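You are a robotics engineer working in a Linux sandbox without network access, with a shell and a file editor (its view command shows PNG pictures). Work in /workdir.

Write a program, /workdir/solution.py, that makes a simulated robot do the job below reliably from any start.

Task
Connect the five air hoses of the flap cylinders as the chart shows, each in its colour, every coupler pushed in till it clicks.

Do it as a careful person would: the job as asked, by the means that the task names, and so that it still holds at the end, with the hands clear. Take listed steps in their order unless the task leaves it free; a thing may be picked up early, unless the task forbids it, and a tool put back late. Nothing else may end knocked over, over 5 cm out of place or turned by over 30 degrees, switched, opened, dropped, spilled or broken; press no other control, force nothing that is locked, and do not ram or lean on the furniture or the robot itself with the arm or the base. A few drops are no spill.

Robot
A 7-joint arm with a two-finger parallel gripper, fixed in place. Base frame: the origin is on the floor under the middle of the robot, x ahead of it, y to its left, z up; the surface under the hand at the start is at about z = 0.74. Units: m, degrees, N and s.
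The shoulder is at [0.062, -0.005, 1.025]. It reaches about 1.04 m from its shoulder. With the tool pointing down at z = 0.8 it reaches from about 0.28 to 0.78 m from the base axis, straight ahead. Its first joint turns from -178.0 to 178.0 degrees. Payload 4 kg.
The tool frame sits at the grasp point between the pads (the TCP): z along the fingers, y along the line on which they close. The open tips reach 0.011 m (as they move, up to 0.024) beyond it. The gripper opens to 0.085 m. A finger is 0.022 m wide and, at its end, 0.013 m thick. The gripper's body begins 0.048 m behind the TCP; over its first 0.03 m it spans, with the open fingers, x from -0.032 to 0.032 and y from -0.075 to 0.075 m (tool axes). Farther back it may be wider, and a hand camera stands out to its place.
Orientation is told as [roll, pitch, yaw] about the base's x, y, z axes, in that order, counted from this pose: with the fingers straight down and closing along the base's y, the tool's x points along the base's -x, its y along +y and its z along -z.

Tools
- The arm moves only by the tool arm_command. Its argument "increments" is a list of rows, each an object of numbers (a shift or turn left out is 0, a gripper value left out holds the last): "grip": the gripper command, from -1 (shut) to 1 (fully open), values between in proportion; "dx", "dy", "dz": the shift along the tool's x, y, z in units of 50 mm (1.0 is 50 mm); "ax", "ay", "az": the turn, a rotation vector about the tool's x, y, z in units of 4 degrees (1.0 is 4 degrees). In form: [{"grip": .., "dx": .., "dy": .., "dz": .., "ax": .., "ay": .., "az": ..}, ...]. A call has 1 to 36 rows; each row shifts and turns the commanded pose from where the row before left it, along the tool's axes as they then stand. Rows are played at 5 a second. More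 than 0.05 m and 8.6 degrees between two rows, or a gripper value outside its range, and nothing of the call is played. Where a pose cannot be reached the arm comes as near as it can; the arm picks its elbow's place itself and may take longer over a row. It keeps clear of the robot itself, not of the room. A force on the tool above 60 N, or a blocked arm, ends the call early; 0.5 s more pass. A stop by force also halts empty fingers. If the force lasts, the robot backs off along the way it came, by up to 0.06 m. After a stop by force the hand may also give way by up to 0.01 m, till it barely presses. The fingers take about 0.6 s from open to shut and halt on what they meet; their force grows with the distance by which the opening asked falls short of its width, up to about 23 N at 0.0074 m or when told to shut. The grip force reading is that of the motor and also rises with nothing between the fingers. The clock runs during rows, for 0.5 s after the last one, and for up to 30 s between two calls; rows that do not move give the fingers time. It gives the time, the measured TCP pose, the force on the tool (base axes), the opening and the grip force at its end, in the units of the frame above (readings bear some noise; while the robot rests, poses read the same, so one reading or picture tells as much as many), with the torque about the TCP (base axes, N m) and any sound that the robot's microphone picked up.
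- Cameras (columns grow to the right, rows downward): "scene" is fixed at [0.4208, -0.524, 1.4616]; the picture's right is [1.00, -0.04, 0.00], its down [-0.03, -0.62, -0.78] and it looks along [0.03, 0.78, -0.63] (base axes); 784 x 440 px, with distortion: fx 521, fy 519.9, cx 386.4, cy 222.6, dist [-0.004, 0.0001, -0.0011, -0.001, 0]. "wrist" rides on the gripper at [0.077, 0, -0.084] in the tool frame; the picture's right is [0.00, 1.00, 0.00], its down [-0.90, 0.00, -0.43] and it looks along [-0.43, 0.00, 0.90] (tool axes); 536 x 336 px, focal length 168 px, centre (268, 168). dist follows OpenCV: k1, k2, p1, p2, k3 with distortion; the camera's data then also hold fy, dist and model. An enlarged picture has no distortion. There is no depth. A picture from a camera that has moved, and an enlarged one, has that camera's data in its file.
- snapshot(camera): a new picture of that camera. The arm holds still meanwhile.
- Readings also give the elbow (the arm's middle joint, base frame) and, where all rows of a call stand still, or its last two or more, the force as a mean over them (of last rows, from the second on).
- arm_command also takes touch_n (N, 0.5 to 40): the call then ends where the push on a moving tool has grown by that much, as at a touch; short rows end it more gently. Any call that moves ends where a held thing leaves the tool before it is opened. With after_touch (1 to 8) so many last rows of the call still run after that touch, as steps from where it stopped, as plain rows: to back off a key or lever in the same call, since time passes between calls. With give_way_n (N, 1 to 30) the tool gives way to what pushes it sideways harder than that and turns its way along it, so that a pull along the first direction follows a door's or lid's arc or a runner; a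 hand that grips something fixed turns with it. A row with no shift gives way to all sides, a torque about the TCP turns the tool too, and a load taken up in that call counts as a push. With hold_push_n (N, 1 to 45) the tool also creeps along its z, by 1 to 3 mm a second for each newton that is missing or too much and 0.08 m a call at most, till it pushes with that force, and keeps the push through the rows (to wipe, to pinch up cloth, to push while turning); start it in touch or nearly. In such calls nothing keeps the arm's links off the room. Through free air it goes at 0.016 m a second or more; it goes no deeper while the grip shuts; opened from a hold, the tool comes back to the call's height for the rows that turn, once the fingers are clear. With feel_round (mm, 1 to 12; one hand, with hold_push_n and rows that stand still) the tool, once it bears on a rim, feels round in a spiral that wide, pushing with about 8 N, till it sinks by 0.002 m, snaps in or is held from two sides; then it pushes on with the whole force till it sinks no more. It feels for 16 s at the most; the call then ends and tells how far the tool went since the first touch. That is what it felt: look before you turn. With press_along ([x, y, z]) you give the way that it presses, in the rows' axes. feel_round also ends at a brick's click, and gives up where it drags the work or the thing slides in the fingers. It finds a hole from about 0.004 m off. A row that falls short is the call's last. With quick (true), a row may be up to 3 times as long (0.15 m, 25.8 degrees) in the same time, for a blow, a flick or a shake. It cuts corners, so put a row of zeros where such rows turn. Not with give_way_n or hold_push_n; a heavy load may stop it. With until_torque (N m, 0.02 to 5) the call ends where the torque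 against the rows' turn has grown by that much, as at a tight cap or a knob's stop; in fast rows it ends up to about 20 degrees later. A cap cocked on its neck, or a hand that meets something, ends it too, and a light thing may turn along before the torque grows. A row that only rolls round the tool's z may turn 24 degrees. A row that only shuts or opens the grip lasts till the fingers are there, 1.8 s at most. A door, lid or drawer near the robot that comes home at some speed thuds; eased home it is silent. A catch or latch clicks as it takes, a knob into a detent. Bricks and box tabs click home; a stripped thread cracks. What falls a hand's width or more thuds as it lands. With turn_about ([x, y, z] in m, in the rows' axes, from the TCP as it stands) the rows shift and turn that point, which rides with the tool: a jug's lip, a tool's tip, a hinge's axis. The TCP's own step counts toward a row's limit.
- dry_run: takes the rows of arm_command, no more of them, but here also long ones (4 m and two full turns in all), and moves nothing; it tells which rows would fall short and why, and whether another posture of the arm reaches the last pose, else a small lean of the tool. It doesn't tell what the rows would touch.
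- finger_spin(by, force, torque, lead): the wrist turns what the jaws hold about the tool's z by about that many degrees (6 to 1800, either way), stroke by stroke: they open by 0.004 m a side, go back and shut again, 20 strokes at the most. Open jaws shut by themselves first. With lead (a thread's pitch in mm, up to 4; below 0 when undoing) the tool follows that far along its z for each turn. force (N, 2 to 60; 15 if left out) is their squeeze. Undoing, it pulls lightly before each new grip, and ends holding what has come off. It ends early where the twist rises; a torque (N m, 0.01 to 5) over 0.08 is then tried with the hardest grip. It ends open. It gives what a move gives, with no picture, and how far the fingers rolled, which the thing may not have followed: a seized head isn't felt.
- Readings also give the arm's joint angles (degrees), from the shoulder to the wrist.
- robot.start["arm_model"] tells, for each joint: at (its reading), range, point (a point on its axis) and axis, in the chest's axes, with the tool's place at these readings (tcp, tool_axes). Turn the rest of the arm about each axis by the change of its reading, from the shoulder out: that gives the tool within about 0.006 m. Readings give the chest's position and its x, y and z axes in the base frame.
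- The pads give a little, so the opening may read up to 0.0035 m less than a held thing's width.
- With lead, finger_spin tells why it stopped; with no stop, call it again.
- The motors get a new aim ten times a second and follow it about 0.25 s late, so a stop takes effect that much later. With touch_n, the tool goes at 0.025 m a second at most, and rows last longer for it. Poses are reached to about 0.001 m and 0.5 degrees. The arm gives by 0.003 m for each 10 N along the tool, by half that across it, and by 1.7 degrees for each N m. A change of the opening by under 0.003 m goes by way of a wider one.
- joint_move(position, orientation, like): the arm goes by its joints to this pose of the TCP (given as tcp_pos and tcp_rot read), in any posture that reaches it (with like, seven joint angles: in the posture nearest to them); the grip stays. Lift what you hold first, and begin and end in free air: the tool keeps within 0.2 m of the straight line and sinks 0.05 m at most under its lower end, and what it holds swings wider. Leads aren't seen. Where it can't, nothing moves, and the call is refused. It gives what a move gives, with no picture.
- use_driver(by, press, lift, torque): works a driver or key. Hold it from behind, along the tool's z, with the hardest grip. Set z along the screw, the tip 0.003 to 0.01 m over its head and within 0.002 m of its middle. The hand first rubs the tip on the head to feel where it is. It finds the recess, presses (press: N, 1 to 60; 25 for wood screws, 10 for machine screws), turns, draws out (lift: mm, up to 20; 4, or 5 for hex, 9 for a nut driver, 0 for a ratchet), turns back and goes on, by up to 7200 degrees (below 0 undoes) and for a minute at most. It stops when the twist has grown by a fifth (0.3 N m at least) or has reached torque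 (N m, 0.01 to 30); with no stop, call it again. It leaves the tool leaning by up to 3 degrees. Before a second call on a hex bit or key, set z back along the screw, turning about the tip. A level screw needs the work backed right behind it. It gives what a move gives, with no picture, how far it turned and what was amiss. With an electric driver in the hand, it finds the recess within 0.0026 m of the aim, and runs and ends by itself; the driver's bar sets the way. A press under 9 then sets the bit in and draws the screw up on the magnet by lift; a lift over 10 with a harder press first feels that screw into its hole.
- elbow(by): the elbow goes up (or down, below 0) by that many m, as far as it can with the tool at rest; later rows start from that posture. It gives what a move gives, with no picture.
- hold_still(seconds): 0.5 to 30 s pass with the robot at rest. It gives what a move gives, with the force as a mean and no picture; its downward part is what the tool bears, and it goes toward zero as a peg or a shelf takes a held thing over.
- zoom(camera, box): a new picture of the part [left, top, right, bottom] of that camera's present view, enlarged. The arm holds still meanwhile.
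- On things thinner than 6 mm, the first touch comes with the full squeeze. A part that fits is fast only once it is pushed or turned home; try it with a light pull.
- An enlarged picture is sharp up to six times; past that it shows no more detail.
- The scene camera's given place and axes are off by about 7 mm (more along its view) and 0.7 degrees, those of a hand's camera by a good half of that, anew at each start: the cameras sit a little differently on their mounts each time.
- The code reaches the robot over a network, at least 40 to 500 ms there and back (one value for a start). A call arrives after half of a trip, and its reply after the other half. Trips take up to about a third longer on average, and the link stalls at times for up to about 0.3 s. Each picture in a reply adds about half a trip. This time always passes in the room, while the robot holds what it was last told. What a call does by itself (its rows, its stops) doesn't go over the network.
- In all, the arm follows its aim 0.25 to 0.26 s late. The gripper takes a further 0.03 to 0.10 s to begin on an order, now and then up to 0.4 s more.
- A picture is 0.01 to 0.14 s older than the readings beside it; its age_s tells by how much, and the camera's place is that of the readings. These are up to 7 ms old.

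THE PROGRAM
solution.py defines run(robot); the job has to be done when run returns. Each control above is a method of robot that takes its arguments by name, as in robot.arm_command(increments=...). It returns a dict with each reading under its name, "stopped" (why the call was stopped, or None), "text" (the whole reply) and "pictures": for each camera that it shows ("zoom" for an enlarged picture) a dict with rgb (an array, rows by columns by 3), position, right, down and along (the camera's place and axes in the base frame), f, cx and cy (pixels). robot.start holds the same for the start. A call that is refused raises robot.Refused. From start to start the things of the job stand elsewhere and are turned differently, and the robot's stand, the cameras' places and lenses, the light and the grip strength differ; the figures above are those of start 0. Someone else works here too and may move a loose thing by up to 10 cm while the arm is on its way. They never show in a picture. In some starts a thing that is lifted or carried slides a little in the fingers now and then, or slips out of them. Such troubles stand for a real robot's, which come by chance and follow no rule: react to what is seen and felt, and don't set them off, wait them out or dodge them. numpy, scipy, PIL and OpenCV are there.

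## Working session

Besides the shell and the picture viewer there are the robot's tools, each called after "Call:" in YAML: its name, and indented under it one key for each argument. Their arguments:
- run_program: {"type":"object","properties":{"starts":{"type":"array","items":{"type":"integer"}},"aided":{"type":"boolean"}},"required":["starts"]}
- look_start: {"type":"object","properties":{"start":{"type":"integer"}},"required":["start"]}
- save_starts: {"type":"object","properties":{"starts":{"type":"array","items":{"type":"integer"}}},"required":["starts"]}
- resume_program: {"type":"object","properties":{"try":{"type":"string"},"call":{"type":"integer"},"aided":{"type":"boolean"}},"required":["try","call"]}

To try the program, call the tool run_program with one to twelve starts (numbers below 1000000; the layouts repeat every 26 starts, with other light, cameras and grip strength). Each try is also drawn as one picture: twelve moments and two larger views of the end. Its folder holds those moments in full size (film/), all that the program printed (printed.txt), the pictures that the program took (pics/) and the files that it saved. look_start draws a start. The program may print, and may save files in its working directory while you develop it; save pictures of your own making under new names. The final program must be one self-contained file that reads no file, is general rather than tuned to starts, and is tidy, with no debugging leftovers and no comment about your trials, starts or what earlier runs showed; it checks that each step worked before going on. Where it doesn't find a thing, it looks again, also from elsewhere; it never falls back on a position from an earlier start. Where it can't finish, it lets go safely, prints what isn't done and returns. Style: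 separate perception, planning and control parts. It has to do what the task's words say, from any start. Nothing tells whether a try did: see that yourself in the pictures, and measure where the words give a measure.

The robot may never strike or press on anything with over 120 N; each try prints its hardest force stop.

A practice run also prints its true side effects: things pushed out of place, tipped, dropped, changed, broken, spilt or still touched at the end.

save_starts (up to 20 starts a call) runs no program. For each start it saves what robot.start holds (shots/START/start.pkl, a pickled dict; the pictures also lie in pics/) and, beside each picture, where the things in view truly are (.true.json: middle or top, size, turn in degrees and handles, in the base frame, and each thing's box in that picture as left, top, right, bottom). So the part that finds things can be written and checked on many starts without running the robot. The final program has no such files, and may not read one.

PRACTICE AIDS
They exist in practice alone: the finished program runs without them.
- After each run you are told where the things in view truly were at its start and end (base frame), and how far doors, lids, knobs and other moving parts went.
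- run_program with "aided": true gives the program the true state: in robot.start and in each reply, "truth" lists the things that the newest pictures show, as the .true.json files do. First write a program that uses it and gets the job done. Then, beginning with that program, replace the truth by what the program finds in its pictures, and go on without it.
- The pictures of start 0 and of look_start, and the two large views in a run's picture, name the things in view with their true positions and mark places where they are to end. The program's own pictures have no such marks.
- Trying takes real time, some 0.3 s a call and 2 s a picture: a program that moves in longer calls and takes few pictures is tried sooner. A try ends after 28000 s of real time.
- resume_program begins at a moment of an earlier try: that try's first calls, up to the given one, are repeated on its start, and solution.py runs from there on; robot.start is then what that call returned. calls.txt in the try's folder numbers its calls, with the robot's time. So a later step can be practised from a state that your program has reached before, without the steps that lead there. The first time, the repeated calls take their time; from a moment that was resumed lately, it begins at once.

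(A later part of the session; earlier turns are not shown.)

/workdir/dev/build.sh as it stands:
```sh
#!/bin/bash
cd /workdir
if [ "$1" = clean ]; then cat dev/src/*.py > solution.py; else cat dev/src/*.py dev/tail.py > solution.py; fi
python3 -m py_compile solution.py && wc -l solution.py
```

```bash
cd /workdir && cat dev/src/55_grasp.py
```

```text
# ======================================================================================
# Planning: grasps
# ======================================================================================

LEANS = (38.0, 45.0, 52.0)
ROLLS = (0, 4, -4, 9, -9, 18, -18, 32, -32, 48, -48, 65, -65, 85, -85, 110, -110, 135, -135, 160, -160)
TOE_PLACE = 0.0065       # how far along the coupler the pads reach
STAND_OFF = 0.04


@dataclass
class Grasp:
    """A way to take a coupler: the fingers lean toward its tip, and the camera is on the tip's side."""
    coupler: Coupler
    lean: float
    side: np.ndarray
    opening: float
    pose: Pose
    cost: float

    @property
    def held(self):
        return self.coupler.in_tool(self.pose)

    def backed(self, span):
        """The pose that far back on the way in."""
        return self.pose.shifted(-span * unit(self.side + self.lean / 150.0 * self.coupler.axis - 0.4 * UP))


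def grasp_of(coupler, lean, side, obstacles, least_depth=0.0038):
    """The deepest grasp from one side with the opening that fits best, or None."""
    side = unit(side - (side @ coupler.axis) * coupler.axis)
    sine, cosine = np.sin(np.radians(lean)), np.cos(np.radians(lean))
    x, z = cosine * coupler.axis - sine * side, cosine * side + sine * coupler.axis
    axes = np.column_stack([x, np.cross(z, x), z])
    if z[2] > -0.3:
        return None

    def pose_at(depth):
        heel = coupler.at(TOE_PLACE - 2 * PAD_HALF_WIDTH * cosine) + depth * side
        return Pose(heel - axes @ [-PAD_HALF_WIDTH, 0.0, PAD_END], axes)

    if strain(pose_at(0.007)) > 1:
        return None
    best = None
    for opening, narrowness in ((0.032, 0.0), (0.024, 0.3), (0.019, 1.0)):
        fingers = np.vstack([hand_points(width)[0] for width in (opening, 2 * SLEEVE_RADIUS)])
        depths = np.arange(0.011, least_depth, -0.0004)
        tips = pose_at(0.0).to_base(fingers[fingers[:, 2] > 0.01])
        free = obstacles.rig.clearance(tips + depths[:, None, None] * side).min(axis=1) > 0.0003
        if not free.any():
            continue
        depth = depths[free.argmax()]
        grasp = Grasp(coupler, lean, side, opening, pose_at(depth), 0.0)
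        rooms = [obstacles.room(grasp.backed(span), opening) for span in (0.0, 0.012, 0.026, STAND_OFF)]
        fingers_fixed, hand_fixed, fingers_loose, hand_loose = np.min([astuple(room) for room in rooms], axis=0)
        if fingers_fixed < 0.0002 or hand_fixed < 0.002 or fingers_loose < -0.002 or hand_loose < -0.012:
            continue
        grasp.cost = (narrowness + 2 * crowding(depth, 0.009) + 2 * crowding(hand_fixed, 0.012)
                      + 1.5 * crowding(fingers_loose, 0.004) + 0.7 * crowding(hand_loose, 0.01)
                      + obstacles.snagging([grasp.pose, grasp.backed(STAND_OFF)], opening) + strain(grasp.pose) ** 2)
        best = grasp if best is None or grasp.cost < best.cost else best
        if fingers_loose > 0.004 and depth > 0.006 and hand_fixed > 0.008:
            break
    return best


def grasps_of(coupler, obstacles, leans=LEANS, rolls=ROLLS, side=None, least_depth=0.0038):
    """The grasps that have room, rolled round the coupler from a side, or from above."""
    side = unit(coupler.axis[2] * coupler.axis - UP + [1e-4, 0.0, 0.0]) if side is None else side
    grasps = [grasp_of(coupler, lean, turn(roll * coupler.axis) @ side, obstacles, least_depth)
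              for lean, roll in product(leans, rolls)]
    return [grasp for grasp in grasps if grasp is not None]


def adapted(grasp, seen, obstacles):
    """The best grasp like a planned one for the coupler as it is seen from near by, or None."""
    side = turn_onto(grasp.coupler.axis, seen.axis) @ grasp.side
    options = grasps_of(seen, obstacles, grasp.lean + np.array([0, -4, 4]), (0, 4, -4, 8, -8, 14, -14), side)
    return min(options, default=None, key=lambda option: option.cost + ((option.lean - grasp.lean) / 8.0) ** 2
               + (angle_between(option.side, side) / 25.0) ** 2)


def side_look(grasp, obstacles):
    """A pose before the stand-off from which the coupler is seen from another side."""
    poses = [clear_of_shoulder(grasp.backed(STAND_OFF + 0.02).shifted(rise * UP + aside * grasp.pose.axes[:, 1]))
             for rise in (0.03, 0.06) for aside in (0.07, -0.07)]

    def cost(pose):
        rooms = [obstacles.room(other, grasp.opening) for other in [pose, *path_through(pose, grasp.backed(STAND_OFF))]]
        return strain(pose) + max(4 * crowding(room.fixed, 0.02) + crowding(room.loose, 0.015) for room in rooms)

    return min(poses, key=cost)


def lifted(grasp, rig):
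    """The pose in which a thing that was just taken is clear of the blocks."""
    start = grasp.backed(0.01)
    return clear_of_shoulder(start.shifted(max(rig.origin[2] + 0.055 - grasp.coupler.middle[2], 0.02) * UP))


# ======================================================================================
# Planning: plugging a coupler in
# ======================================================================================

RELEASE_OPENING = 0.026
GATE_AHEAD, GATE_ABOVE = 0.05, 0.03
ARCH_SPAN = 0.24         # how far from an upright coupler the hose's other end comes to stand


def upright_pose(held, heading, tip):
    """The tool's pose at which the held coupler points straight down with its tip at a place."""
    side = unit(np.cross(held.axis, [0.0, 1.0, 0.0]))
    in_tool = np.column_stack([held.axis, side, np.cross(held.axis, side)])
    axes = np.column_stack([-UP, level(heading), np.cross(-UP, level(heading))]) @ in_tool.T
    return Pose(tip - axes @ held.at(TIP), axes)


@dataclass
class Seating:
    """The poses in which a held coupler is brought before a port, over it and home."""
    port: str
    heading: float
    gate: Pose
    hover: Pose
    home: Pose
    cost: float = 0.0


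def seating_of(held, port, heading, obstacles):
    """The seating with the fingers pointing along a heading, or None where there is no room for it."""
    mouth = obstacles.rig.port(port)
    gate, hover, home = (upright_pose(held, heading, mouth + offset) for offset in (
        GATE_ABOVE * UP - GATE_AHEAD * level(heading), 0.012 * UP, (SEATED_HEIGHT - TIP) * UP))
    if strain(home) > 0.9:
        return None
    gate = clear_of_shoulder(gate)
    rooms = [obstacles.room(pose, RELEASE_OPENING) for pose in (home, hover, gate)]
    hand_fixed = min(room.hand_fixed for room in rooms)
    if hand_fixed < 0.004 or min(room.fingers_fixed for room in rooms) < 0.001:
        return None
    return Seating(port, heading, gate, hover, home,
                   2 * crowding(hand_fixed, 0.018) + 0.4 * crowding(min(room.loose for room in rooms), 0.012)
                   + obstacles.snagging((home, hover, gate), RELEASE_OPENING)
                   + strain(home) ** 2 + (wrapped(heading - obstacles.rig.yaw - 90.0) / 75.0) ** 2)


def far_end(hose, near_end):
    """Where the hose's other end is, as far as that is known."""
    if hose.traced:
        return max(hose.line[[0, -1]], key=lambda end: distance(end, near_end))
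    return hose.line[-1] + (HOSE_LENGTH - TRACE_STEP * len(hose.line)) * unit((hose.line[-1] - near_end) * [1, 1, 0])


def trailed(end, stops, chord):
    """Where a hose's loose end comes to lie when the other is carried through the stops, about a chord away."""
    for start, goal in zip(stops, stops[1:]):
        for place in np.linspace(start, goal, 12):
            away = (end - place) * [1, 1, 0]
            span = np.linalg.norm(away)
            end = end + unit(away) * (np.clip(span, chord - 0.02, chord + 0.02) - span)
    return end


def lies_under(hose, hoses):
    """Whether another loose hose lies across this one."""
    for other in hoses:
        if other is not hose and not other.ports:
            gaps = hose.line[:, None] - other.line
            if np.any((np.linalg.norm(gaps[..., :2], axis=-1) < 0.006) & (gaps[..., 2] < -0.003)):
                return True
    return False


def overhangs(hose, rig):
    """Whether the hose hangs over the bench's edge."""
    return rig.to_rig(hose.line)[:, 2].min() < BENCH_Z - 0.015


def gap_on_bench(points, obstacles):
    """The level distance of points from the nearest hose or coupler that lies low."""
    low = obstacles.loose[obstacles.rig.to_rig(obstacles.loose)[:, 2] < 0.0]
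    return distance(points[..., None, :2], low[:, :2]).min(axis=-1, initial=1.0)


def trailing_cost(end, port, other_port, obstacles):
    """How badly a hose's loose end would stand for being plugged in next."""
    rig = obstacles.rig
    wanted = azimuth_of(np.sign(PORTS[other_port][0] - PORTS[port][0]) * rig.right - 0.7 * rig.back)
    return ((wrapped(azimuth_of(end - rig.port(port)) - wanted) / 45.0) ** 2 + 6.0 * (port == "AIR")
            + 4.0 * ramp(rig.to_rig(end)[1], -0.06, -0.02) + crowding(gap_on_bench(end, obstacles), 0.035))


@dataclass
class Plugging:
    """How one coupler gets into one port: the hand's winding at the grasp, and its turn on the way."""
    link: Link
    hose: Hose
    grasp: Grasp
    seating: Seating
    winding: float
    yaw_turn: float
    cost: float

    def carry(self, bench, start, held, seating):
        """The way from a lifted pose to over the port, or None."""
        poses = carrying_route(Obstacles(bench, self.hose), start, seating.gate, self.yaw_turn, held)
        return poses and poses + path(seating.gate, seating.hover, step=0.015)

    def poses(self, bench):
        """The first pose near the coupler and all after it, or None."""
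        grasp, seating = self.grasp, self.seating
        look, up = side_look(grasp, Obstacles(bench, grasp.coupler)), lifted(grasp, bench.rig)
        carry = self.carry(bench, up, grasp.held, seating)
        return carry and [look, *path_through(look, grasp.backed(STAND_OFF), grasp.pose, up), *carry,
                          *retreat(seating.home)[:5]]

    def resembles(self, other):
        return (self.grasp.coupler is other.grasp.coupler and self.seating.port == other.seating.port
                and abs(self.winding - other.winding) < 20 and abs(self.seating.heading - other.seating.heading) < 15)


def pluggings(link, hose, bench):
    """All ways to plug a loose coupler of the hose into an open port of the link."""
    rig, others, plans = bench.rig, Obstacles(bench, hose), []
    for coupler in hose.loose:
        grasps, end = grasps_of(coupler, Obstacles(bench, coupler)), far_end(hose, coupler.middle)
        for port, other_port in (link.ports, link.ports[::-1]):
            if port in bench.plugged or not grasps:
                continue
            mouth, new_end = rig.port(port), end
            cost = 2.5 * sum(distance(place, coupler.middle) < 0.015 for place in bench.mishaps)
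            if not hose.ports:
                new_end = trailed(end, [coupler.middle, mouth - GATE_AHEAD * rig.back, mouth], ARCH_SPAN)
                cost += (trailing_cost(new_end, port, other_port, others) + distance(coupler.middle, mouth) / 0.3
                         + lies_under(hose, bench.hoses))
            trailing, new_trailing = azimuth_of(end - coupler.middle), azimuth_of(new_end - mouth)
            seatings = {}
            for grasp in grasps:
                if grasp.lean not in seatings:
                    found = (seating_of(grasp.held, port, rig.yaw + 90.0 + off, others) for off in range(-90, 91, 10))
                    seatings[grasp.lean] = [seating for seating in found if seating is not None]
                before = wrapped(grasp.pose.yaw_and_swing()[0] - trailing)
                for seating in seatings[grasp.lean]:
                    after = wrapped(seating.heading - new_trailing)
                    yaw_turn = after - before + wrapped(new_trailing - trailing)
                    change = yaw_turn - wrapped(bearing_of(seating.home) - bearing_of(grasp.pose))
                    winding = winding_of(grasp.pose, 180.0 - change / 2)
                    wound = max(overwound(winding), overwound(winding + change))
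                    if max(abs(before), abs(after)) <= 130 and wound < 1.5:
                        plans.append(Plugging(link, hose, grasp, seating, winding, yaw_turn, (
                            cost + grasp.cost + seating.cost + wound ** 2 + 0.2 * ((grasp.lean - 45.0) / 7.0) ** 2
                            + 0.3 * ((after - before) / 90.0) ** 2 + ((abs(after) - 70.0) / 45.0) ** 2)))
    return plans


# ======================================================================================
# Planning: laying a hose's end out in the open
# ======================================================================================

def leashed(pose, grasp, hose):
    """The pose, drawn toward the port of a pinched hose where that would be taut."""
    if not hose.ports:
        return pose
    root, pinch = hose.line[0], grasp.coupler.middle
    leash = max(0.8 * TRACE_STEP * distance(hose.line, pinch).argmin(), distance(pinch, root))
    away = pose.to_base(grasp.held.middle) - root
    return pose.shifted(unit(away) * min(leash - np.linalg.norm(away), 0.0))


@dataclass
class Shifting:
    """How a hose is pinched near an end, and the pose in which it is let go."""
    hose: Hose
    grasp: Grasp
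    width: float
    goal: Pose
    winding: float
    yaw_turn: float
    cost: float

    def carry(self, bench):
        """The way from the pinch to over the goal."""
        dragged = self.hose.line[-8:] if self.hose.ports else self.hose.line
        over_plate = bench.rig.to_rig(dragged)[:, 1].max() > -0.03
        height = max(self.grasp.pose.place[2], self.goal.place[2]) + (0.09 if over_plate else 0.045)
        first, second = (clear_of_shoulder(pose.shifted((height - pose.place[2]) * UP))
                         for pose in (self.grasp.pose, self.goal))
        poses = (path(self.grasp.pose, first, step=0.015) + path(first, second, self.yaw_turn, 0.02, 6.0)
                 + path(second, self.goal.shifted(0.02 * UP), step=0.015))
        return [leashed(pose, self.grasp, self.hose) for pose in poses]

    def poses(self, bench):
        """The first pose near the hose and all after it, or None."""
        first, carry = self.grasp.backed(STAND_OFF), self.carry(bench)
        obstacles = Obstacles(bench)
        if min(obstacles.room(pose, self.width).fixed for pose in carry) < 0.0:
            return None
        return [first, *path_through(first, self.grasp.pose), *carry, self.goal]

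    def resembles(self, other):
        return distance(self.grasp.pose.place, other.grasp.pose.place) < 0.02 and abs(self.winding - other.winding) < 25


def open_place(hose, line, bench):
    """The best place on the bench for the first end of the hose's line: its cost, the place and the hose's turn."""
    rig, others, end, places = bench.rig, Obstacles(bench, hose), line[0], []
    tail = rig.port(hose.ports[0]) if hose.ports else far_end(hose, end)
    grid = plane_grid(rig.to_base([0.0, 0.0, BENCH_Z]), rig.right, rig.back,
                      np.arange(-0.42, 0.421, 0.02), np.arange(-0.205, -0.099, 0.015)).reshape(-1, 3)
    for place in grid[(distance(grid[:, :2], end[:2]) > 0.03) & (distance(grid[:, :2], end[:2]) < 0.5)]:
        new_tail = tail if hose.ports else trailed(tail, [end, place], HOSE_LENGTH - 0.01)
        way = unit((place - new_tail) * [1, 1, 0])
        yaw_turn = wrapped(azimuth_of(way) - azimuth_of(end - tail))
        stretch = place + np.outer([-0.06, -0.03, 0.0, 0.025, 0.05], way)
        cost = ((distance(place[:2], end[:2]) / 0.25) ** 2 + ((rig.to_rig(place)[1] + 0.15) / 0.08) ** 2
                + 5 * crowding(gap_on_bench(stretch, others) + [0.02, 0.01, 0, 0, 0.005], 0.04).max()
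                + (yaw_turn / 90.0) ** 2 + 4 * ramp(rig.to_rig(stretch[2:])[:, 1].max(), -0.1, -0.06))
        if hose.ports:
            cost += ((distance(place[:2], tail[:2]) - ARCH_SPAN + 0.01) / 0.015) ** 2
        else:
            u, v, _ = rig.to_rig(np.linspace(place, new_tail - 0.04 * way, 12)).T
            pushed = max((new_tail - tail) @ unit(tail - end), 0.0)
            cost += (3 * np.mean((v > PLATE[2]) & (np.abs(u) < PLATE[1])) + 2 * (way @ rig.back) ** 2
                     + 20 * np.mean((v < BENCH_FRONT) | (np.abs(u) > BENCH_SIDE)) + (pushed / 0.06) ** 2)
        places.append((cost, place, yaw_turn))
    return min(places, key=lambda p: p[0], default=None)


def pinches_near(hose, line, bench):
    """Ways to pinch the hose near the first end of its line: the grasp, the width that it holds and a cost."""
    pinches = [(grasp, 2 * SLEEVE_RADIUS, 0.0) for coupler in hose.loose if distance(coupler.middle, line[0]) < 0.05
               for axis in (coupler.axis, -coupler.axis)
               for grasp in grasps_of(replace(coupler, middle=coupler.at(-0.006), axis=axis),
                                      Obstacles(bench, coupler), (0.0, 20.0), ROLLS[:7], least_depth=0.0013)]
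    for k in range(3, min(len(line) - 14, 30) if hose.ports else min(len(line) - 2, 22), 2):
        if bench.rig.to_rig(line[k])[2] < 0.15:
            tangent = unit(line[k - 2] - line[k + 2])
            pinches += [(grasp, 2 * HOSE_RADIUS, (k / 14.0) ** 2) for axis in (tangent, -tangent)
                        for grasp in grasps_of(Coupler(hose.colour, line[k], axis), Obstacles(bench),
                                               (0.0, 25.0, 45.0), (0, 18, -18), least_depth=0.0013)]
    return pinches


def shiftings(hose, bench):
    """All ways to lay a loose end of the hose where there is room to take its coupler."""
    floor, plans = bench.rig.origin[2] + BENCH_Z, []
    lines = [hose.line[::-1]] if hose.ports else [hose.line, hose.line[::-1]] if hose.traced else [hose.line]
    for line in lines:
        if len(line) > 6 and (best := open_place(hose, line, bench)):
            cost, place, yaw_turn = best
            for grasp, width, remoteness in pinches_near(hose, line, bench):
                rotation = turn(yaw_turn * UP)
                goal = Pose(place + rotation @ (grasp.pose.place - line[0]), rotation @ grasp.pose.axes)
                rise = floor + 0.002 - goal.to_base(hand_points(0.032)[0])[:, 2].min()
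                goal = leashed(goal.shifted((max(rise, 0.03) if hose.ports else rise) * UP), grasp, hose)
                winding = winding_of(grasp.pose, 180.0 - yaw_turn / 2)
                failures = sum(distance(mishap, grasp.coupler.middle) < 0.012 for mishap in bench.mishaps)
                plans.append(Shifting(hose, grasp, width, goal, winding, yaw_turn, (
                    cost + grasp.cost + remoteness + 1.5 * failures + strain(goal) ** 2
                    + 2 * max(overwound(winding), overwound(winding + yaw_turn)))))
    return plans


# ======================================================================================
# Planning: what to do next
# ======================================================================================

@dataclass
class Errand:
    """A plan that the arm's joints allow: the posture to begin in, the way down and the poses after it."""
    plan: object
    posture: np.ndarray
    way_down: list
    onward: list
    cost: float


def errands(plans, bench, linkage):
    """The best of the plans that the arm's joints allow, from the cheapest on."""
    tried, found = [], []
    for plan in sorted(plans, key=lambda p: p.cost):
        if len(tried) == 25 or len(found) > 2 and plan.cost > min(errand.cost for errand in found):
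            break
        if any(map(plan.resembles, tried)):
            continue
        tried.append(plan)
        if poses := plan.poses(bench):
            way_down, obstacles = approach(poses[0], plan.winding), Obstacles(bench)
            rooms = [obstacles.room(pose, plan.grasp.opening) for pose in way_down]
            awkwardness, posture = linkage.rehearse(way_down + poses[1:])
            if posture is not None and awkwardness < np.inf and min(room.fixed for room in rooms) > 0.004:
                found.append(Errand(plan, posture, way_down, poses[1:], (
                    plan.cost + awkwardness + 0.5 * max(crowding(room.loose, 0.01) for room in rooms)
                    + obstacles.snagging(way_down + poses, RELEASE_OPENING))))
    return sorted(found, key=lambda errand: errand.cost)


def next_links(links, bench):
    """The links to work on now: a half-done one, else the one at the back, else those of one side."""
    for wanted in (bench.done_ends, lambda link: "AIR" in link.ports, lambda link: link.middle < 0):
        if any(map(wanted, links)):
            return list(filter(wanted, links))
    return links


def hose_for(link, hoses, bench, anywhere):
    """The hose that hangs in a port of the link, else the nearest free one of its colour on its side; or None."""
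    def place(hose):
        return bench.rig.to_rig(hose.line)[:, 0].mean()

    return min((hose for hose in hoses if hose.colour == link.colour and hose.ports == bench.done_ends(link)
                and (hose.ports or anywhere or np.sign(link.middle) * place(hose) > -0.03)),
               key=lambda hose: abs(place(hose) - link.middle) + 0.1 * (not hose.whole), default=None)
```

```bash
cd /workdir && cat dev/src/10_base.py dev/src/40_room.py
```

```text
"""Connects the five air hoses of the flap cylinders as the chart shows.

The file has four parts: the shapes of the things, perception, planning and control.
Lengths are in metres, angles in degrees and forces in newtons.
"""
from collections import Counter
from dataclasses import astuple, dataclass, field, replace
from functools import cached_property, lru_cache
from itertools import combinations, product

import cv2
import numpy as np
from scipy import ndimage
from scipy.optimize import least_squares
from scipy.spatial.transform import Rotation

# ======================================================================================
# Shapes of the things
# ======================================================================================

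# The rig's own frame has its origin in the mouth of the port IN; u runs to the right along
# the row of ports, v away from the robot and z up.
PORTS = {
    "left ROD": (-0.305, 0.0), "left REAR": (-0.185, 0.0),
    "A": (-0.088, 0.0), "B": (-0.044, 0.0), "IN": (0.0, 0.0), "C": (0.044, 0.0), "D": (0.088, 0.0),
    "right REAR": (0.185, 0.0), "right ROD": (0.305, 0.0),
    "AIR": (-0.165, 0.095),
}
RING_INNER, RING_OUTER = 0.0084, 0.012
BENCH_Z, PLATE_Z = -0.0495, -0.0435
NOMINAL_BENCH_HEIGHT = 0.74
BENCH_FRONT, BENCH_SIDE = -0.255, 0.53     # the bench reaches at least this far toward the robot and to the sides
PLATE = (-0.405, 0.405, -0.055, 0.125)
CHART_FOOT, CHART_LEAN = 0.15, 0.36

# Solid parts as (u from, u to, v from, v to, top).
RIG_PARTS = [
    (*PLATE, PLATE_Z),
    (-0.110, 0.110, -0.021, 0.021, 0.0),       # valve block
    (-0.102, 0.102, 0.021, 0.076, 0.0),        # its solenoids
    (-0.325, -0.165, -0.020, 0.020, 0.0),      # cylinders
    (0.165, 0.325, -0.020, 0.020, 0.0),
    (-0.390, -0.325, -0.013, 0.013, -0.008),   # their rods
    (0.325, 0.390, -0.013, 0.013, -0.008),
    (-0.245, -0.144, 0.072, 0.118, 0.0),       # regulator
    (-0.236, -0.198, 0.077, 0.113, 0.030),     # its knob
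    (-0.234, -0.196, 0.058, 0.072, 0.008),     # its gauge
]
RIG_BOXES = np.array([[(u0, v0, -1.0), (u1, v1, top)] for u0, u1, v0, v1, top in RIG_PARTS])

# A coupler along its axis, counted from its middle toward its tip.
TIP, NUT_FACE, SLEEVE_FRONT, SLEEVE_BACK, CONE_BACK = 0.0235, 0.0105, 0.0015, -0.0175, -0.0235
SLEEVE_RADIUS, CONE_RADIUS, HOSE_RADIUS = 0.007, 0.0039, 0.003
TAPER, NIPPLE_RADIUS, TIP_RADIUS = 0.021, 0.0035, 0.0022
SEATED_HEIGHT = 0.0118
HOSE_LENGTH, TRACE_STEP = 0.338, 0.008
COLOURS = ("red", "blue", "yellow")

# The hand in the tool frame.
TOOL_DOWN = np.diag([-1.0, 1.0, -1.0])
CAMERA_PLACE = np.array([0.0768, 0.0, -0.0841])
CAMERA_AXES = np.array([[0.0, 1.0, 0.0], [-0.9025, 0.0, -0.4307], [-0.4307, 0.0, 0.9025]]).T
FULL_OPENING = 0.0854
PAD_HALF_WIDTH, PAD_END = 0.011, 0.0238
WRIST_BEHIND_TCP = 0.3095

SHOULDER = np.array([0.06, 0.0, 1.025])
UPPER_ARM, FOREARM = 0.421, 0.314
MAST = np.array([-0.047, 0.167])     # the camera mast on the robot's stand
ARM_STIFFNESS, SIDE_STIFFNESS = 1400.0, 5000.0
SAFE_HEIGHT = 1.04       # at which the TCP passes over plugged hoses and the chart

UP = np.array([0.0, 0.0, 1.0])


# ======================================================================================
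# Geometry
# ======================================================================================

def unit(v):
    v = np.asarray(v, float)
    return v / np.maximum(np.linalg.norm(v, axis=-1, keepdims=True), 1e-12)


def turn(rotation_vector):
    """The matrix of a rotation vector in degrees."""
    return Rotation.from_rotvec(rotation_vector, degrees=True).as_matrix()


def level(azimuth):
    return np.array([np.cos(np.radians(azimuth)), np.sin(np.radians(azimuth)), 0.0])


def azimuth_of(v):
    return float(np.degrees(np.arctan2(v[1], v[0])))


def angle_between(a, b):
    return float(np.degrees(np.arccos(np.clip(unit(a) @ unit(b), -1.0, 1.0))))


def wrapped(angle):
    return (angle + 180.0) % 360.0 - 180.0


def ramp(x, zero, one):
    """Rises from 0 where x is at the first value to 1 where it is at the second."""
    return np.clip((x - zero) / (one - zero), 0.0, 1.0)


def dot(a, b):
    return np.sum(a * b, axis=-1)


def distance(a, b):
    return np.linalg.norm(np.subtract(a, b), axis=-1)


def box_distance(points, boxes):
    """The distance of points from the nearest of boxes (low corner, high corner); below zero inside."""
    flat, boxes = np.float32(points.reshape(-1, 3).T.copy()), np.float32(boxes)[..., None]
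    x, y, z = (np.maximum(boxes[:, 0, k] - flat[k], flat[k] - boxes[:, 1, k]) for k in range(3))
    outside = np.sqrt(np.maximum(x, 0) ** 2 + np.maximum(y, 0) ** 2 + np.maximum(z, 0) ** 2)
    return (outside + np.minimum(np.maximum(np.maximum(x, y), z), 0)).min(axis=0).reshape(points.shape[:-1])


def turn_onto(a, b):
    """The least rotation that takes direction a to direction b."""
    return turn(unit(np.cross(a, b)) * angle_between(a, b))


def across(axis):
    """Two unit vectors at right angles to an axis (or to each of an array of axes)."""
    axis = np.asarray(axis, float)
    helper = np.where(np.abs(axis[..., 2:]) < 0.9, UP, np.array([1.0, 0.0, 0.0]))
    first = unit(np.cross(axis, helper))
    return first, np.cross(axis, first)


def spread_directions(count):
    """Unit vectors spread evenly over the sphere."""
    k = np.arange(count) + 0.5
    z, phi = 1 - 2 * k / count, np.pi * (1 + 5 ** 0.5) * k
    return np.column_stack([np.sqrt(1 - z * z) * np.cos(phi), np.sqrt(1 - z * z) * np.sin(phi), z])


@dataclass
class Pose:
    """A pose of the tool: the place of the TCP and the tool's axes as columns."""
    place: np.ndarray
    axes: np.ndarray

    @classmethod
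    def read(cls, reply):
        rotation = Rotation.from_euler("xyz", reply["tcp_rot"], degrees=True).as_matrix()
        return cls(np.array(reply["tcp_pos"], float), rotation @ TOOL_DOWN)

    @classmethod
    def compose(cls, place, yaw, swing):
        """The tool turned by yaw about the vertical, then swung by a level rotation vector."""
        return cls(np.asarray(place, float), turn(swing) @ turn(yaw * UP) @ TOOL_DOWN)

    def yaw_and_swing(self):
        fingers = self.axes[:, 2]
        swing = unit(np.cross(-UP, fingers)) * angle_between(-UP, fingers)
        return azimuth_of(-(turn(-swing) @ self.axes[:, 0])), swing

    def shifted(self, shift):
        return Pose(self.place + shift, self.axes)

    def to_base(self, points):
        return self.place + np.asarray(points) @ self.axes.T

    def to_tool(self, points):
        return (np.asarray(points) - self.place) @ self.axes

    def turned(self, yaw):
        return Pose(self.place, turn(yaw * UP) @ self.axes)

    def wrist(self):
        return self.place - WRIST_BEHIND_TCP * self.axes[:, 2]


@dataclass
class Rig:
    """Where the plate with the ports stands, and each port's measured offset from the drawing."""
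    origin: np.ndarray
    yaw: float
    offsets: dict = field(default_factory=dict)

    def __post_init__(self):
        self.axes = turn(self.yaw * UP)
        self.right, self.back = self.axes[:, 0], self.axes[:, 1]

    def to_base(self, points):
        return self.origin + np.asarray(points, float) @ self.axes.T

    def to_rig(self, points):
        return (np.asarray(points) - self.origin) @ self.axes

    def port(self, name):
        return self.to_base([*PORTS[name], 0.0]) + self.offsets.get(name, 0.0)

    def seated(self, name, colour):
        """A coupler as it sits in a port."""
        return Coupler(colour, self.port(name) + SEATED_HEIGHT * UP, -UP)

    def arch(self, ports):
        """About the line in which a hose stands between two ports."""
        first, second = (self.seated(port, None).at(CONE_BACK) for port in ports)
        t = np.linspace(0.0, 1.0, round(HOSE_LENGTH / TRACE_STEP) + 1)[:, None]
        lines = first + t * t * (3 - 2 * t) * (second - first) + np.multiply.outer(
            np.arange(0.0, 0.2, 0.002), 4 * t * (1 - t) * UP)
        return min(lines, key=lambda line: abs(distance(line[1:], line[:-1]).sum() - HOSE_LENGTH))

    def clearance(self, points):
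        """The distance of points from the bench and the rig; below zero inside them."""
        local = self.to_rig(points)
        return np.minimum(box_distance(local, RIG_BOXES), local[..., 2] - BENCH_Z)

    def chart_clearance(self, points):
        """The distance of points from the strip behind the plate in which the chart stands."""
        local = self.to_rig(points)
        height = local[..., 2] - BENCH_Z
        return np.maximum(CHART_FOOT + CHART_LEAN * height - local[..., 1], height - 0.27)


@dataclass(eq=False)
class Coupler:
    """A coupler by its middle and the direction in which its tip points."""
    colour: str
    middle: np.ndarray
    axis: np.ndarray

    def at(self, along):
        return self.middle + np.multiply.outer(along, self.axis)

    @property
    def sleeve(self):
        """The middle of its coloured sleeve."""
        return self.at((SLEEVE_FRONT + SLEEVE_BACK) / 2)

    def in_base(self, pose):
        return Coupler(self.colour, pose.to_base(self.middle), pose.axes @ self.axis)

    def in_tool(self, pose):
        return Coupler(self.colour, pose.to_tool(self.middle), self.axis @ pose.axes)


@dataclass(eq=False)
class Hose:
    """What is seen of a hose: its line (from a port, if it has one), its loose couplers and its ports."""
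    colour: str
    line: np.ndarray
    loose: list
    ports: list

    @property
    def whole(self):
        return len(self.loose) + len(self.ports) == 2

    @property
    def traced(self):
        """Whether the line runs from end to end."""
        return self.whole or TRACE_STEP * len(self.line) > HOSE_LENGTH - 0.02


@dataclass(frozen=True)
class Link:
    """A line of the chart."""
    colour: str
    ports: tuple

    def __str__(self):
        return f"{self.colour} hose from {self.ports[0]} to {self.ports[1]}"

    @property
    def middle(self):
        """Where it is along the row of ports."""
        return (PORTS[self.ports[0]][0] + PORTS[self.ports[1]][0]) / 2


@dataclass
class Bench:
    """What is known: the rig, the links, the colour of the coupler in each port, the hoses, and where grasps failed."""
    rig: Rig
    links: list
    plugged: dict = field(default_factory=dict)
    hoses: list = field(default_factory=list)
    mishaps: list = field(default_factory=list)

    def done_ends(self, link):
        return [port for port in link.ports if port in self.plugged]

    def open_links(self):
        return [link for link in self.links if len(self.done_ends(link)) < 2]

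    def arches(self):
        """The lines of the hoses that are plugged in at both ends: as they were seen, or else as they should stand."""
        seen = {frozenset(hose.ports): hose.line for hose in self.hoses}
        return [seen[frozenset(link.ports)] if frozenset(link.ports) in seen else self.rig.arch(link.ports)
                for link in self.links if len(self.done_ends(link)) == 2]


# ======================================================================================
# Planning: room and reach
# ======================================================================================

@lru_cache
def hand_boxes(opening):
    """The hand as boxes in the tool frame; the first two are the fingers."""
    half = opening / 2
    pairs = [((-0.011, half, -0.013), (0.011, half + 0.013, PAD_END - 0.013 * (opening / FULL_OPENING) ** 4)),
             ((-0.0135, half, -0.036), (0.0135, half + 0.034, -0.018)),
             ((-0.0195, 0.004, -0.08), (0.0195, half + 0.012, -0.022)),
             ((-0.0135, 0.03, -0.051), (0.0135, 0.048 + 0.65 * half, -0.034)),
             ((-0.0135, 0.03, -0.088), (0.0135, 0.066 + 0.2 * half, -0.051))]
    mirrored = [box for low, high in pairs
                for box in ((low, high), ((low[0], -high[1], low[2]), (high[0], -low[1], high[2])))]
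    return np.array([*mirrored,
                     ((-0.032, -0.04, -0.075), (0.032, 0.04, -0.048)),      # palm
                     ((-0.0375, -0.0375, -0.14), (0.0375, 0.0375, -0.07)),  # body
                     ((-0.045, -0.045, -0.33), (0.045, 0.045, -0.14)),      # wrist
                     ((-0.06, -0.02, -0.125), (-0.036, 0.02, -0.085)),      # plug box
                     ((0.036, -0.014, -0.12), (0.095, 0.014, -0.083)),      # camera
                     ((0.035, -0.045, -0.17), (0.075, 0.045, -0.135))])     # vision module


@lru_cache
def hand_points(opening):
    """Points on the fingers, and points on the rest of the hand."""
    def surface(low, high):
        spacing = 0.012 if high[2] > -0.04 else 0.02 if high[2] > -0.14 else 0.045
        grid = np.array(list(product(*(np.linspace(a, b, int((b - a) / spacing) + 2) for a, b in zip(low, high)))))
        return grid[np.any((grid == low) | (grid == high), axis=1)]

    parts = [surface(*box) for box in hand_boxes(opening)]
    return np.vstack(parts[:2]), np.vstack(parts[2:])


@dataclass
class Room:
    """The gaps that a pose leaves: fingers and the rest of the hand, to fixed and to loose things."""
    fingers_fixed: float
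    hand_fixed: float
    fingers_loose: float
    hand_loose: float

    @property
    def fixed(self):
        return min(self.fingers_fixed, self.hand_fixed)

    @property
    def loose(self):
        return min(self.fingers_loose, self.hand_loose)


class Obstacles:
    """The rig with its plugged couplers, which the hand must miss, and the hoses, which it should."""

    def __init__(self, bench, without=None):
        along = np.linspace(CONE_BACK + 0.005, TIP - 0.005, 8)
        hoses = [hose for hose in bench.hoses if hose is not without]
        self.rig = bench.rig
        self.seats = np.array([self.rig.seated(port, None).at(along) for port in bench.plugged]).reshape(-1, 3)
        lines = [np.vstack([hose.line, (hose.line[1:] + hose.line[:-1]) / 2]) for hose in hoses]
        couplers = [coupler.at(along) for hose in hoses for coupler in hose.loose if coupler is not without]
        self.loose = np.vstack([np.zeros((0, 3)), *lines, *couplers])
        self.radii = np.repeat([HOSE_RADIUS, SLEEVE_RADIUS], [sum(map(len, lines)), sum(map(len, couplers))])
        self.arches = np.vstack([np.zeros((0, 3)), *bench.arches()])

    def snagging(self, poses, opening):
        """The cost of the hand's body coming near a hose that is plugged in at both ends, which it could hook."""
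        points = np.array([pose.to_tool(self.arches) for pose in poses])
        gap = box_distance(points, hand_boxes(round(opening, 3))[2:]).min(initial=1.0) - HOSE_RADIUS
        return float(1.5 * crowding(gap, 0.01))

    def room(self, pose, opening, held=None):
        opening = round(opening, 3)
        fingers, hand = hand_points(opening)
        if held is not None:
            fingers = np.vstack([fingers, held.at(np.array([0.0, NUT_FACE, TIP + NIPPLE_RADIUS]))])
        near = distance(self.loose, pose.to_base([0.0, 0.0, -0.1])) < 0.2
        fixed, loose = [], []
        for points, boxes in ((fingers, hand_boxes(opening)[:2]), (hand, hand_boxes(opening)[2:])):
            points = pose.to_base(points)
            low = points[points[:, 2] < points[:, 2].min() + 0.09]
            fixed.append(min(self.rig.clearance(low).min(), self.rig.chart_clearance(points).min(),
                             box_distance(pose.to_tool(self.seats), boxes).min(initial=1.0) - SLEEVE_RADIUS))
            loose.append((box_distance(pose.to_tool(self.loose[near]), boxes) - self.radii[near]).min(initial=1.0))
        return Room(*fixed, *loose)


def crowding(gap, wanted):
    """Nothing where a gap is as wide as wanted, 1 where it is closed."""
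    return np.maximum(1.0 - gap / wanted, 0.0) ** 2


def bearing_of(pose):
    return azimuth_of(pose.wrist() - SHOULDER)


def winding_of(pose, near=180.0):
    """The tool's yaw against the arm's plane; the last joint's range ends at about 0 and 360."""
    return near + wrapped(pose.yaw_and_swing()[0] - bearing_of(pose) - near)


def overwound(winding):
    return max(abs(winding - 180.0) - 160.0, 0.0) / 40.0


def mast_gap(*points):
    """The level distance of the mast from the line through the points."""
    return distance(np.linspace(points[:-1], points[1:], 12)[..., :2], MAST).min()


def strain(pose):
    """How near the arm is to its limits at a pose: 0 with room to spare, 1 or more out of reach."""
    to_wrist = pose.wrist() - SHOULDER
    span, way = np.linalg.norm(to_wrist), unit(to_wrist)
    along = (UPPER_ARM ** 2 - FOREARM ** 2 + span ** 2) / (2 * span)
    elbow = along * way + np.sqrt(max(UPPER_ARM ** 2 - along ** 2, 0.0)) * unit(UP - way * way[2])
    bend = angle_between(to_wrist - elbow, pose.axes[:, 2])
    return max((0.34 - span) / 0.045, (span - 0.67) / 0.055, (bend - 100.0) / 17.0,
               (0.14 - distance(pose.wrist()[:2], MAST)) / 0.04, 0.0)


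def clear_of_shoulder(pose):
    """The pose, raised and moved outward where the wrist would come too near the shoulder."""
    to_wrist = pose.wrist() - SHOULDER
    way = unit(unit(to_wrist) * [1, 1, 0] + UP)
    lacking = 0.315 ** 2 - to_wrist @ to_wrist
    return pose if lacking <= 0 else pose.shifted(way * (np.sqrt((to_wrist @ way) ** 2 + lacking) - to_wrist @ way))
```

```bash
cd /workdir && dev/build.sh clean && cp solution.py dev/final_candidate_3.py && cp -r dev/src dev/src_candidate_3 && md5sum solution.py && cat dev/src/50_path.py && cat dev/sm.sh dev/lg.sh
```

```text
2143 solution.py
e16f4456c8f13806c87af3c7680bd3b6  solution.py
# ======================================================================================
# Planning: paths
# ======================================================================================

def path(start, goal, yaw_turn=0.0, step=0.04, turn_step=8.0):
    """Poses, one a row, that ease from start to goal, turning by about so much round the vertical."""
    (yaw, swing), (goal_yaw, goal_swing) = start.yaw_and_swing(), goal.yaw_and_swing()
    yaw_turn += wrapped(goal_yaw - yaw - yaw_turn)

    def at(share):
        return Pose.compose(start.place + share * (goal.place - start.place),
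                            yaw + share * yaw_turn, swing + share * (goal_swing - swing))

    axes = Rotation.from_matrix([at(share).axes for share in np.linspace(0.0, 1.0, 13)])
    fastest_turn = 12 * np.degrees((axes[:-1].inv() * axes[1:]).magnitude().max())
    rows = max(distance(goal.place, start.place) / step, fastest_turn / turn_step)
    count = int(np.ceil(rows)) + 1 if rows > 1 else 1
    speeds = np.minimum(np.minimum(np.arange(1, count + 1), np.arange(count, 0, -1)), 2)
    return [at(share) for share in np.cumsum(speeds) / speeds.sum()]


def path_through(*stops, step=0.02):
    return [pose for start, goal in zip(stops, stops[1:]) for pose in path(start, goal, step=step)]


def carrying_route(obstacles, start, goal, yaw_turn, held):
    """A path that rises, crosses and sinks, as low as the things on the bench allow; None if there is none."""
    speed, opening = {"step": 0.025, "turn_step": 6.0}, 2 * SLEEVE_RADIUS
    ends = [obstacles.room(pose, opening, held) for pose in (start, goal)]
    fixed_gap = min(0.02, *(0.7 * room.fixed - 0.001 for room in ends))
    loose_gap = min(0.02, *(room.loose - 0.004 for room in ends))
    lowest, found = min(start.place[2], goal.place[2]), []
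    for height in np.arange(lowest, max(obstacles.rig.origin[2] + 0.16, lowest) + 0.001, 0.035):
        first, second = (pose.shifted(max(height - pose.place[2], 0.0) * UP) for pose in (start, goal))
        crossing = [clear_of_shoulder(pose) for pose in path(first, second, yaw_turn, **speed)]
        poses = ((path(start, first, **speed) if height > start.place[2] else []) + crossing
                 + (path(crossing[-1], goal, **speed) if distance(crossing[-1].place, goal.place) > 1e-6 else []))
        rooms = [obstacles.room(pose, opening, held) for pose in poses]
        if min(room.fixed for room in rooms) >= fixed_gap:
            lacking = sum(max(loose_gap - room.loose, 0.0) for room in rooms)
            if lacking == 0:
                return poses
            found.append((lacking + 0.05 * height, poses))
    return min(found, key=lambda f: f[0])[1] if found else None


def retreat(pose):
    """Poses in which the hand draws back along its fingers, trailing behind the wrist, till it is high up."""
    goal = np.append(SHOULDER[:2] + 0.4 * level(bearing_of(pose))[:2], SAFE_HEIGHT + WRIST_BEHIND_TCP + 0.05)
    poses = [pose]
    for step in np.minimum(0.01 + 0.004 * np.arange(30), 0.035):
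        if pose.place[2] >= SAFE_HEIGHT:
            break
        way = unit(unit(goal - pose.wrist()) - ramp(step, 0.04, 0.015) * 1.5 * pose.axes[:, 2])
        wrist = clear_of_shoulder(pose.shifted(step * way)).wrist()
        fingers = unit(pose.place - wrist)
        pose = Pose(wrist + WRIST_BEHIND_TCP * fingers, turn_onto(pose.axes[:, 2], fingers) @ pose.axes)
        poses.append(pose)
    return poses


def approach(pose, winding):
    """Poses that come down from high up to a pose at which the hand is wound by about so much."""
    poses = retreat(pose)[::-1]
    winding = winding_of(poses[0], winding)
    unwound = poses[0].turned(np.clip(winding, 35.0, 325.0) - winding)
    return [unwound, *path(unwound, poses[0]), *poses[1:]]


# ======================================================================================
# Planning: where to look from
# ======================================================================================

def looking_pose(rig, target, slant, yaw, span, above_axis=18.0):
    """The tool's pose at which the camera sees the target clear of the fingers.

    The line of sight slants from straight down toward the rig's back and right; the yaw is against the rig.
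    """
    sight = turn(slant[0] * rig.right - slant[1] * rig.back) @ -UP
    axes = Pose.compose(np.zeros(3), rig.yaw + 90.0 + yaw, np.zeros(3)).axes
    axes = turn_onto(axes @ CAMERA_AXES @ turn([above_axis, 0.0, 0.0])[:, 2], sight) @ axes
    return clear_of_shoulder(Pose(target - span * sight - axes @ CAMERA_PLACE, axes))


def viewpoints(linkage, rig, target, slants, span, yaw=180.0, lowest=SAFE_HEIGHT, above_axis=18.0):
    """Postures from which a place is seen along about the given lines of sight."""
    def tour(change):
        poses = [looking_pose(rig, target, np.add(slant, change[:2]), yaw + change[2], span, above_axis)
                 for slant in slants]
        return [pose.shifted(pose.axes[:, 2] * max(lowest - pose.place[2], 0.0) / pose.axes[2, 2]) for pose in poses]

    def cost(change):
        return np.sum((np.array(change) / 25.0) ** 2) + sum(
            8 * strain(pose) ** 2 + 8 * overwound(winding_of(pose))
            + 3 * crowding(distance(pose.wrist()[:2], SHOULDER[:2]), 0.2)
            + 12 * crowding(mast_gap(SHOULDER, pose.wrist(), pose.place) - 0.08, 0.05) for pose in tour(change))

    best = []
    for change in sorted(product((0, -10, 10, -20, 20), (0, -12, 12, -24, 24), (0, -20, 20)), key=cost)[:40]:
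        best = max(best, [joints for joints in map(linkage.posture, tour(change)) if joints is not None], key=len)
        if len(best) == len(slants):
            break
    return best


#!/bin/bash
# step summary: plans, setbacks and oddities only
grep -a '^\[' /workdir/runs/$1/log.txt | grep -av 'REFUSED joint\|\. joint_move' | grep -a 'begin\|SETBACK\|REFUSED\|CRASH\|UNCLEAR\|False\|None\|short\|pop\|thud\|LOGFAIL\|errands' | sed -E 's/ cpu [0-9.]+//; s/\.0([],])/\1/g; s/ +/ /g; s/plans, errands//' | awk '/errands/ {sub(/.*errands /,""); e=e " {" $0 "}"; next} {print $0 e; e=""}' | cut -c1-${2:-190}
#!/bin/bash
# lg.sh run from to [width]
awk -v a=$2 -v b=$3 '{ if (match($0,/^\[[0-9]+ /)) n=substr($0,2,RLENGTH-2)+0; if (n>=a && n<=b) print }' /workdir/runs/$1/log.txt | grep -a "^\[" | sed -E 's/arm_command//; s/stopped in row ([0-9]+).*/STOP\1/; s/\.0([],])/\1/g; s/\{\}//; s/row [0-9, ]+ \(row/(row/; s/ +/ /g' | cut -c1-${4:-190}
```

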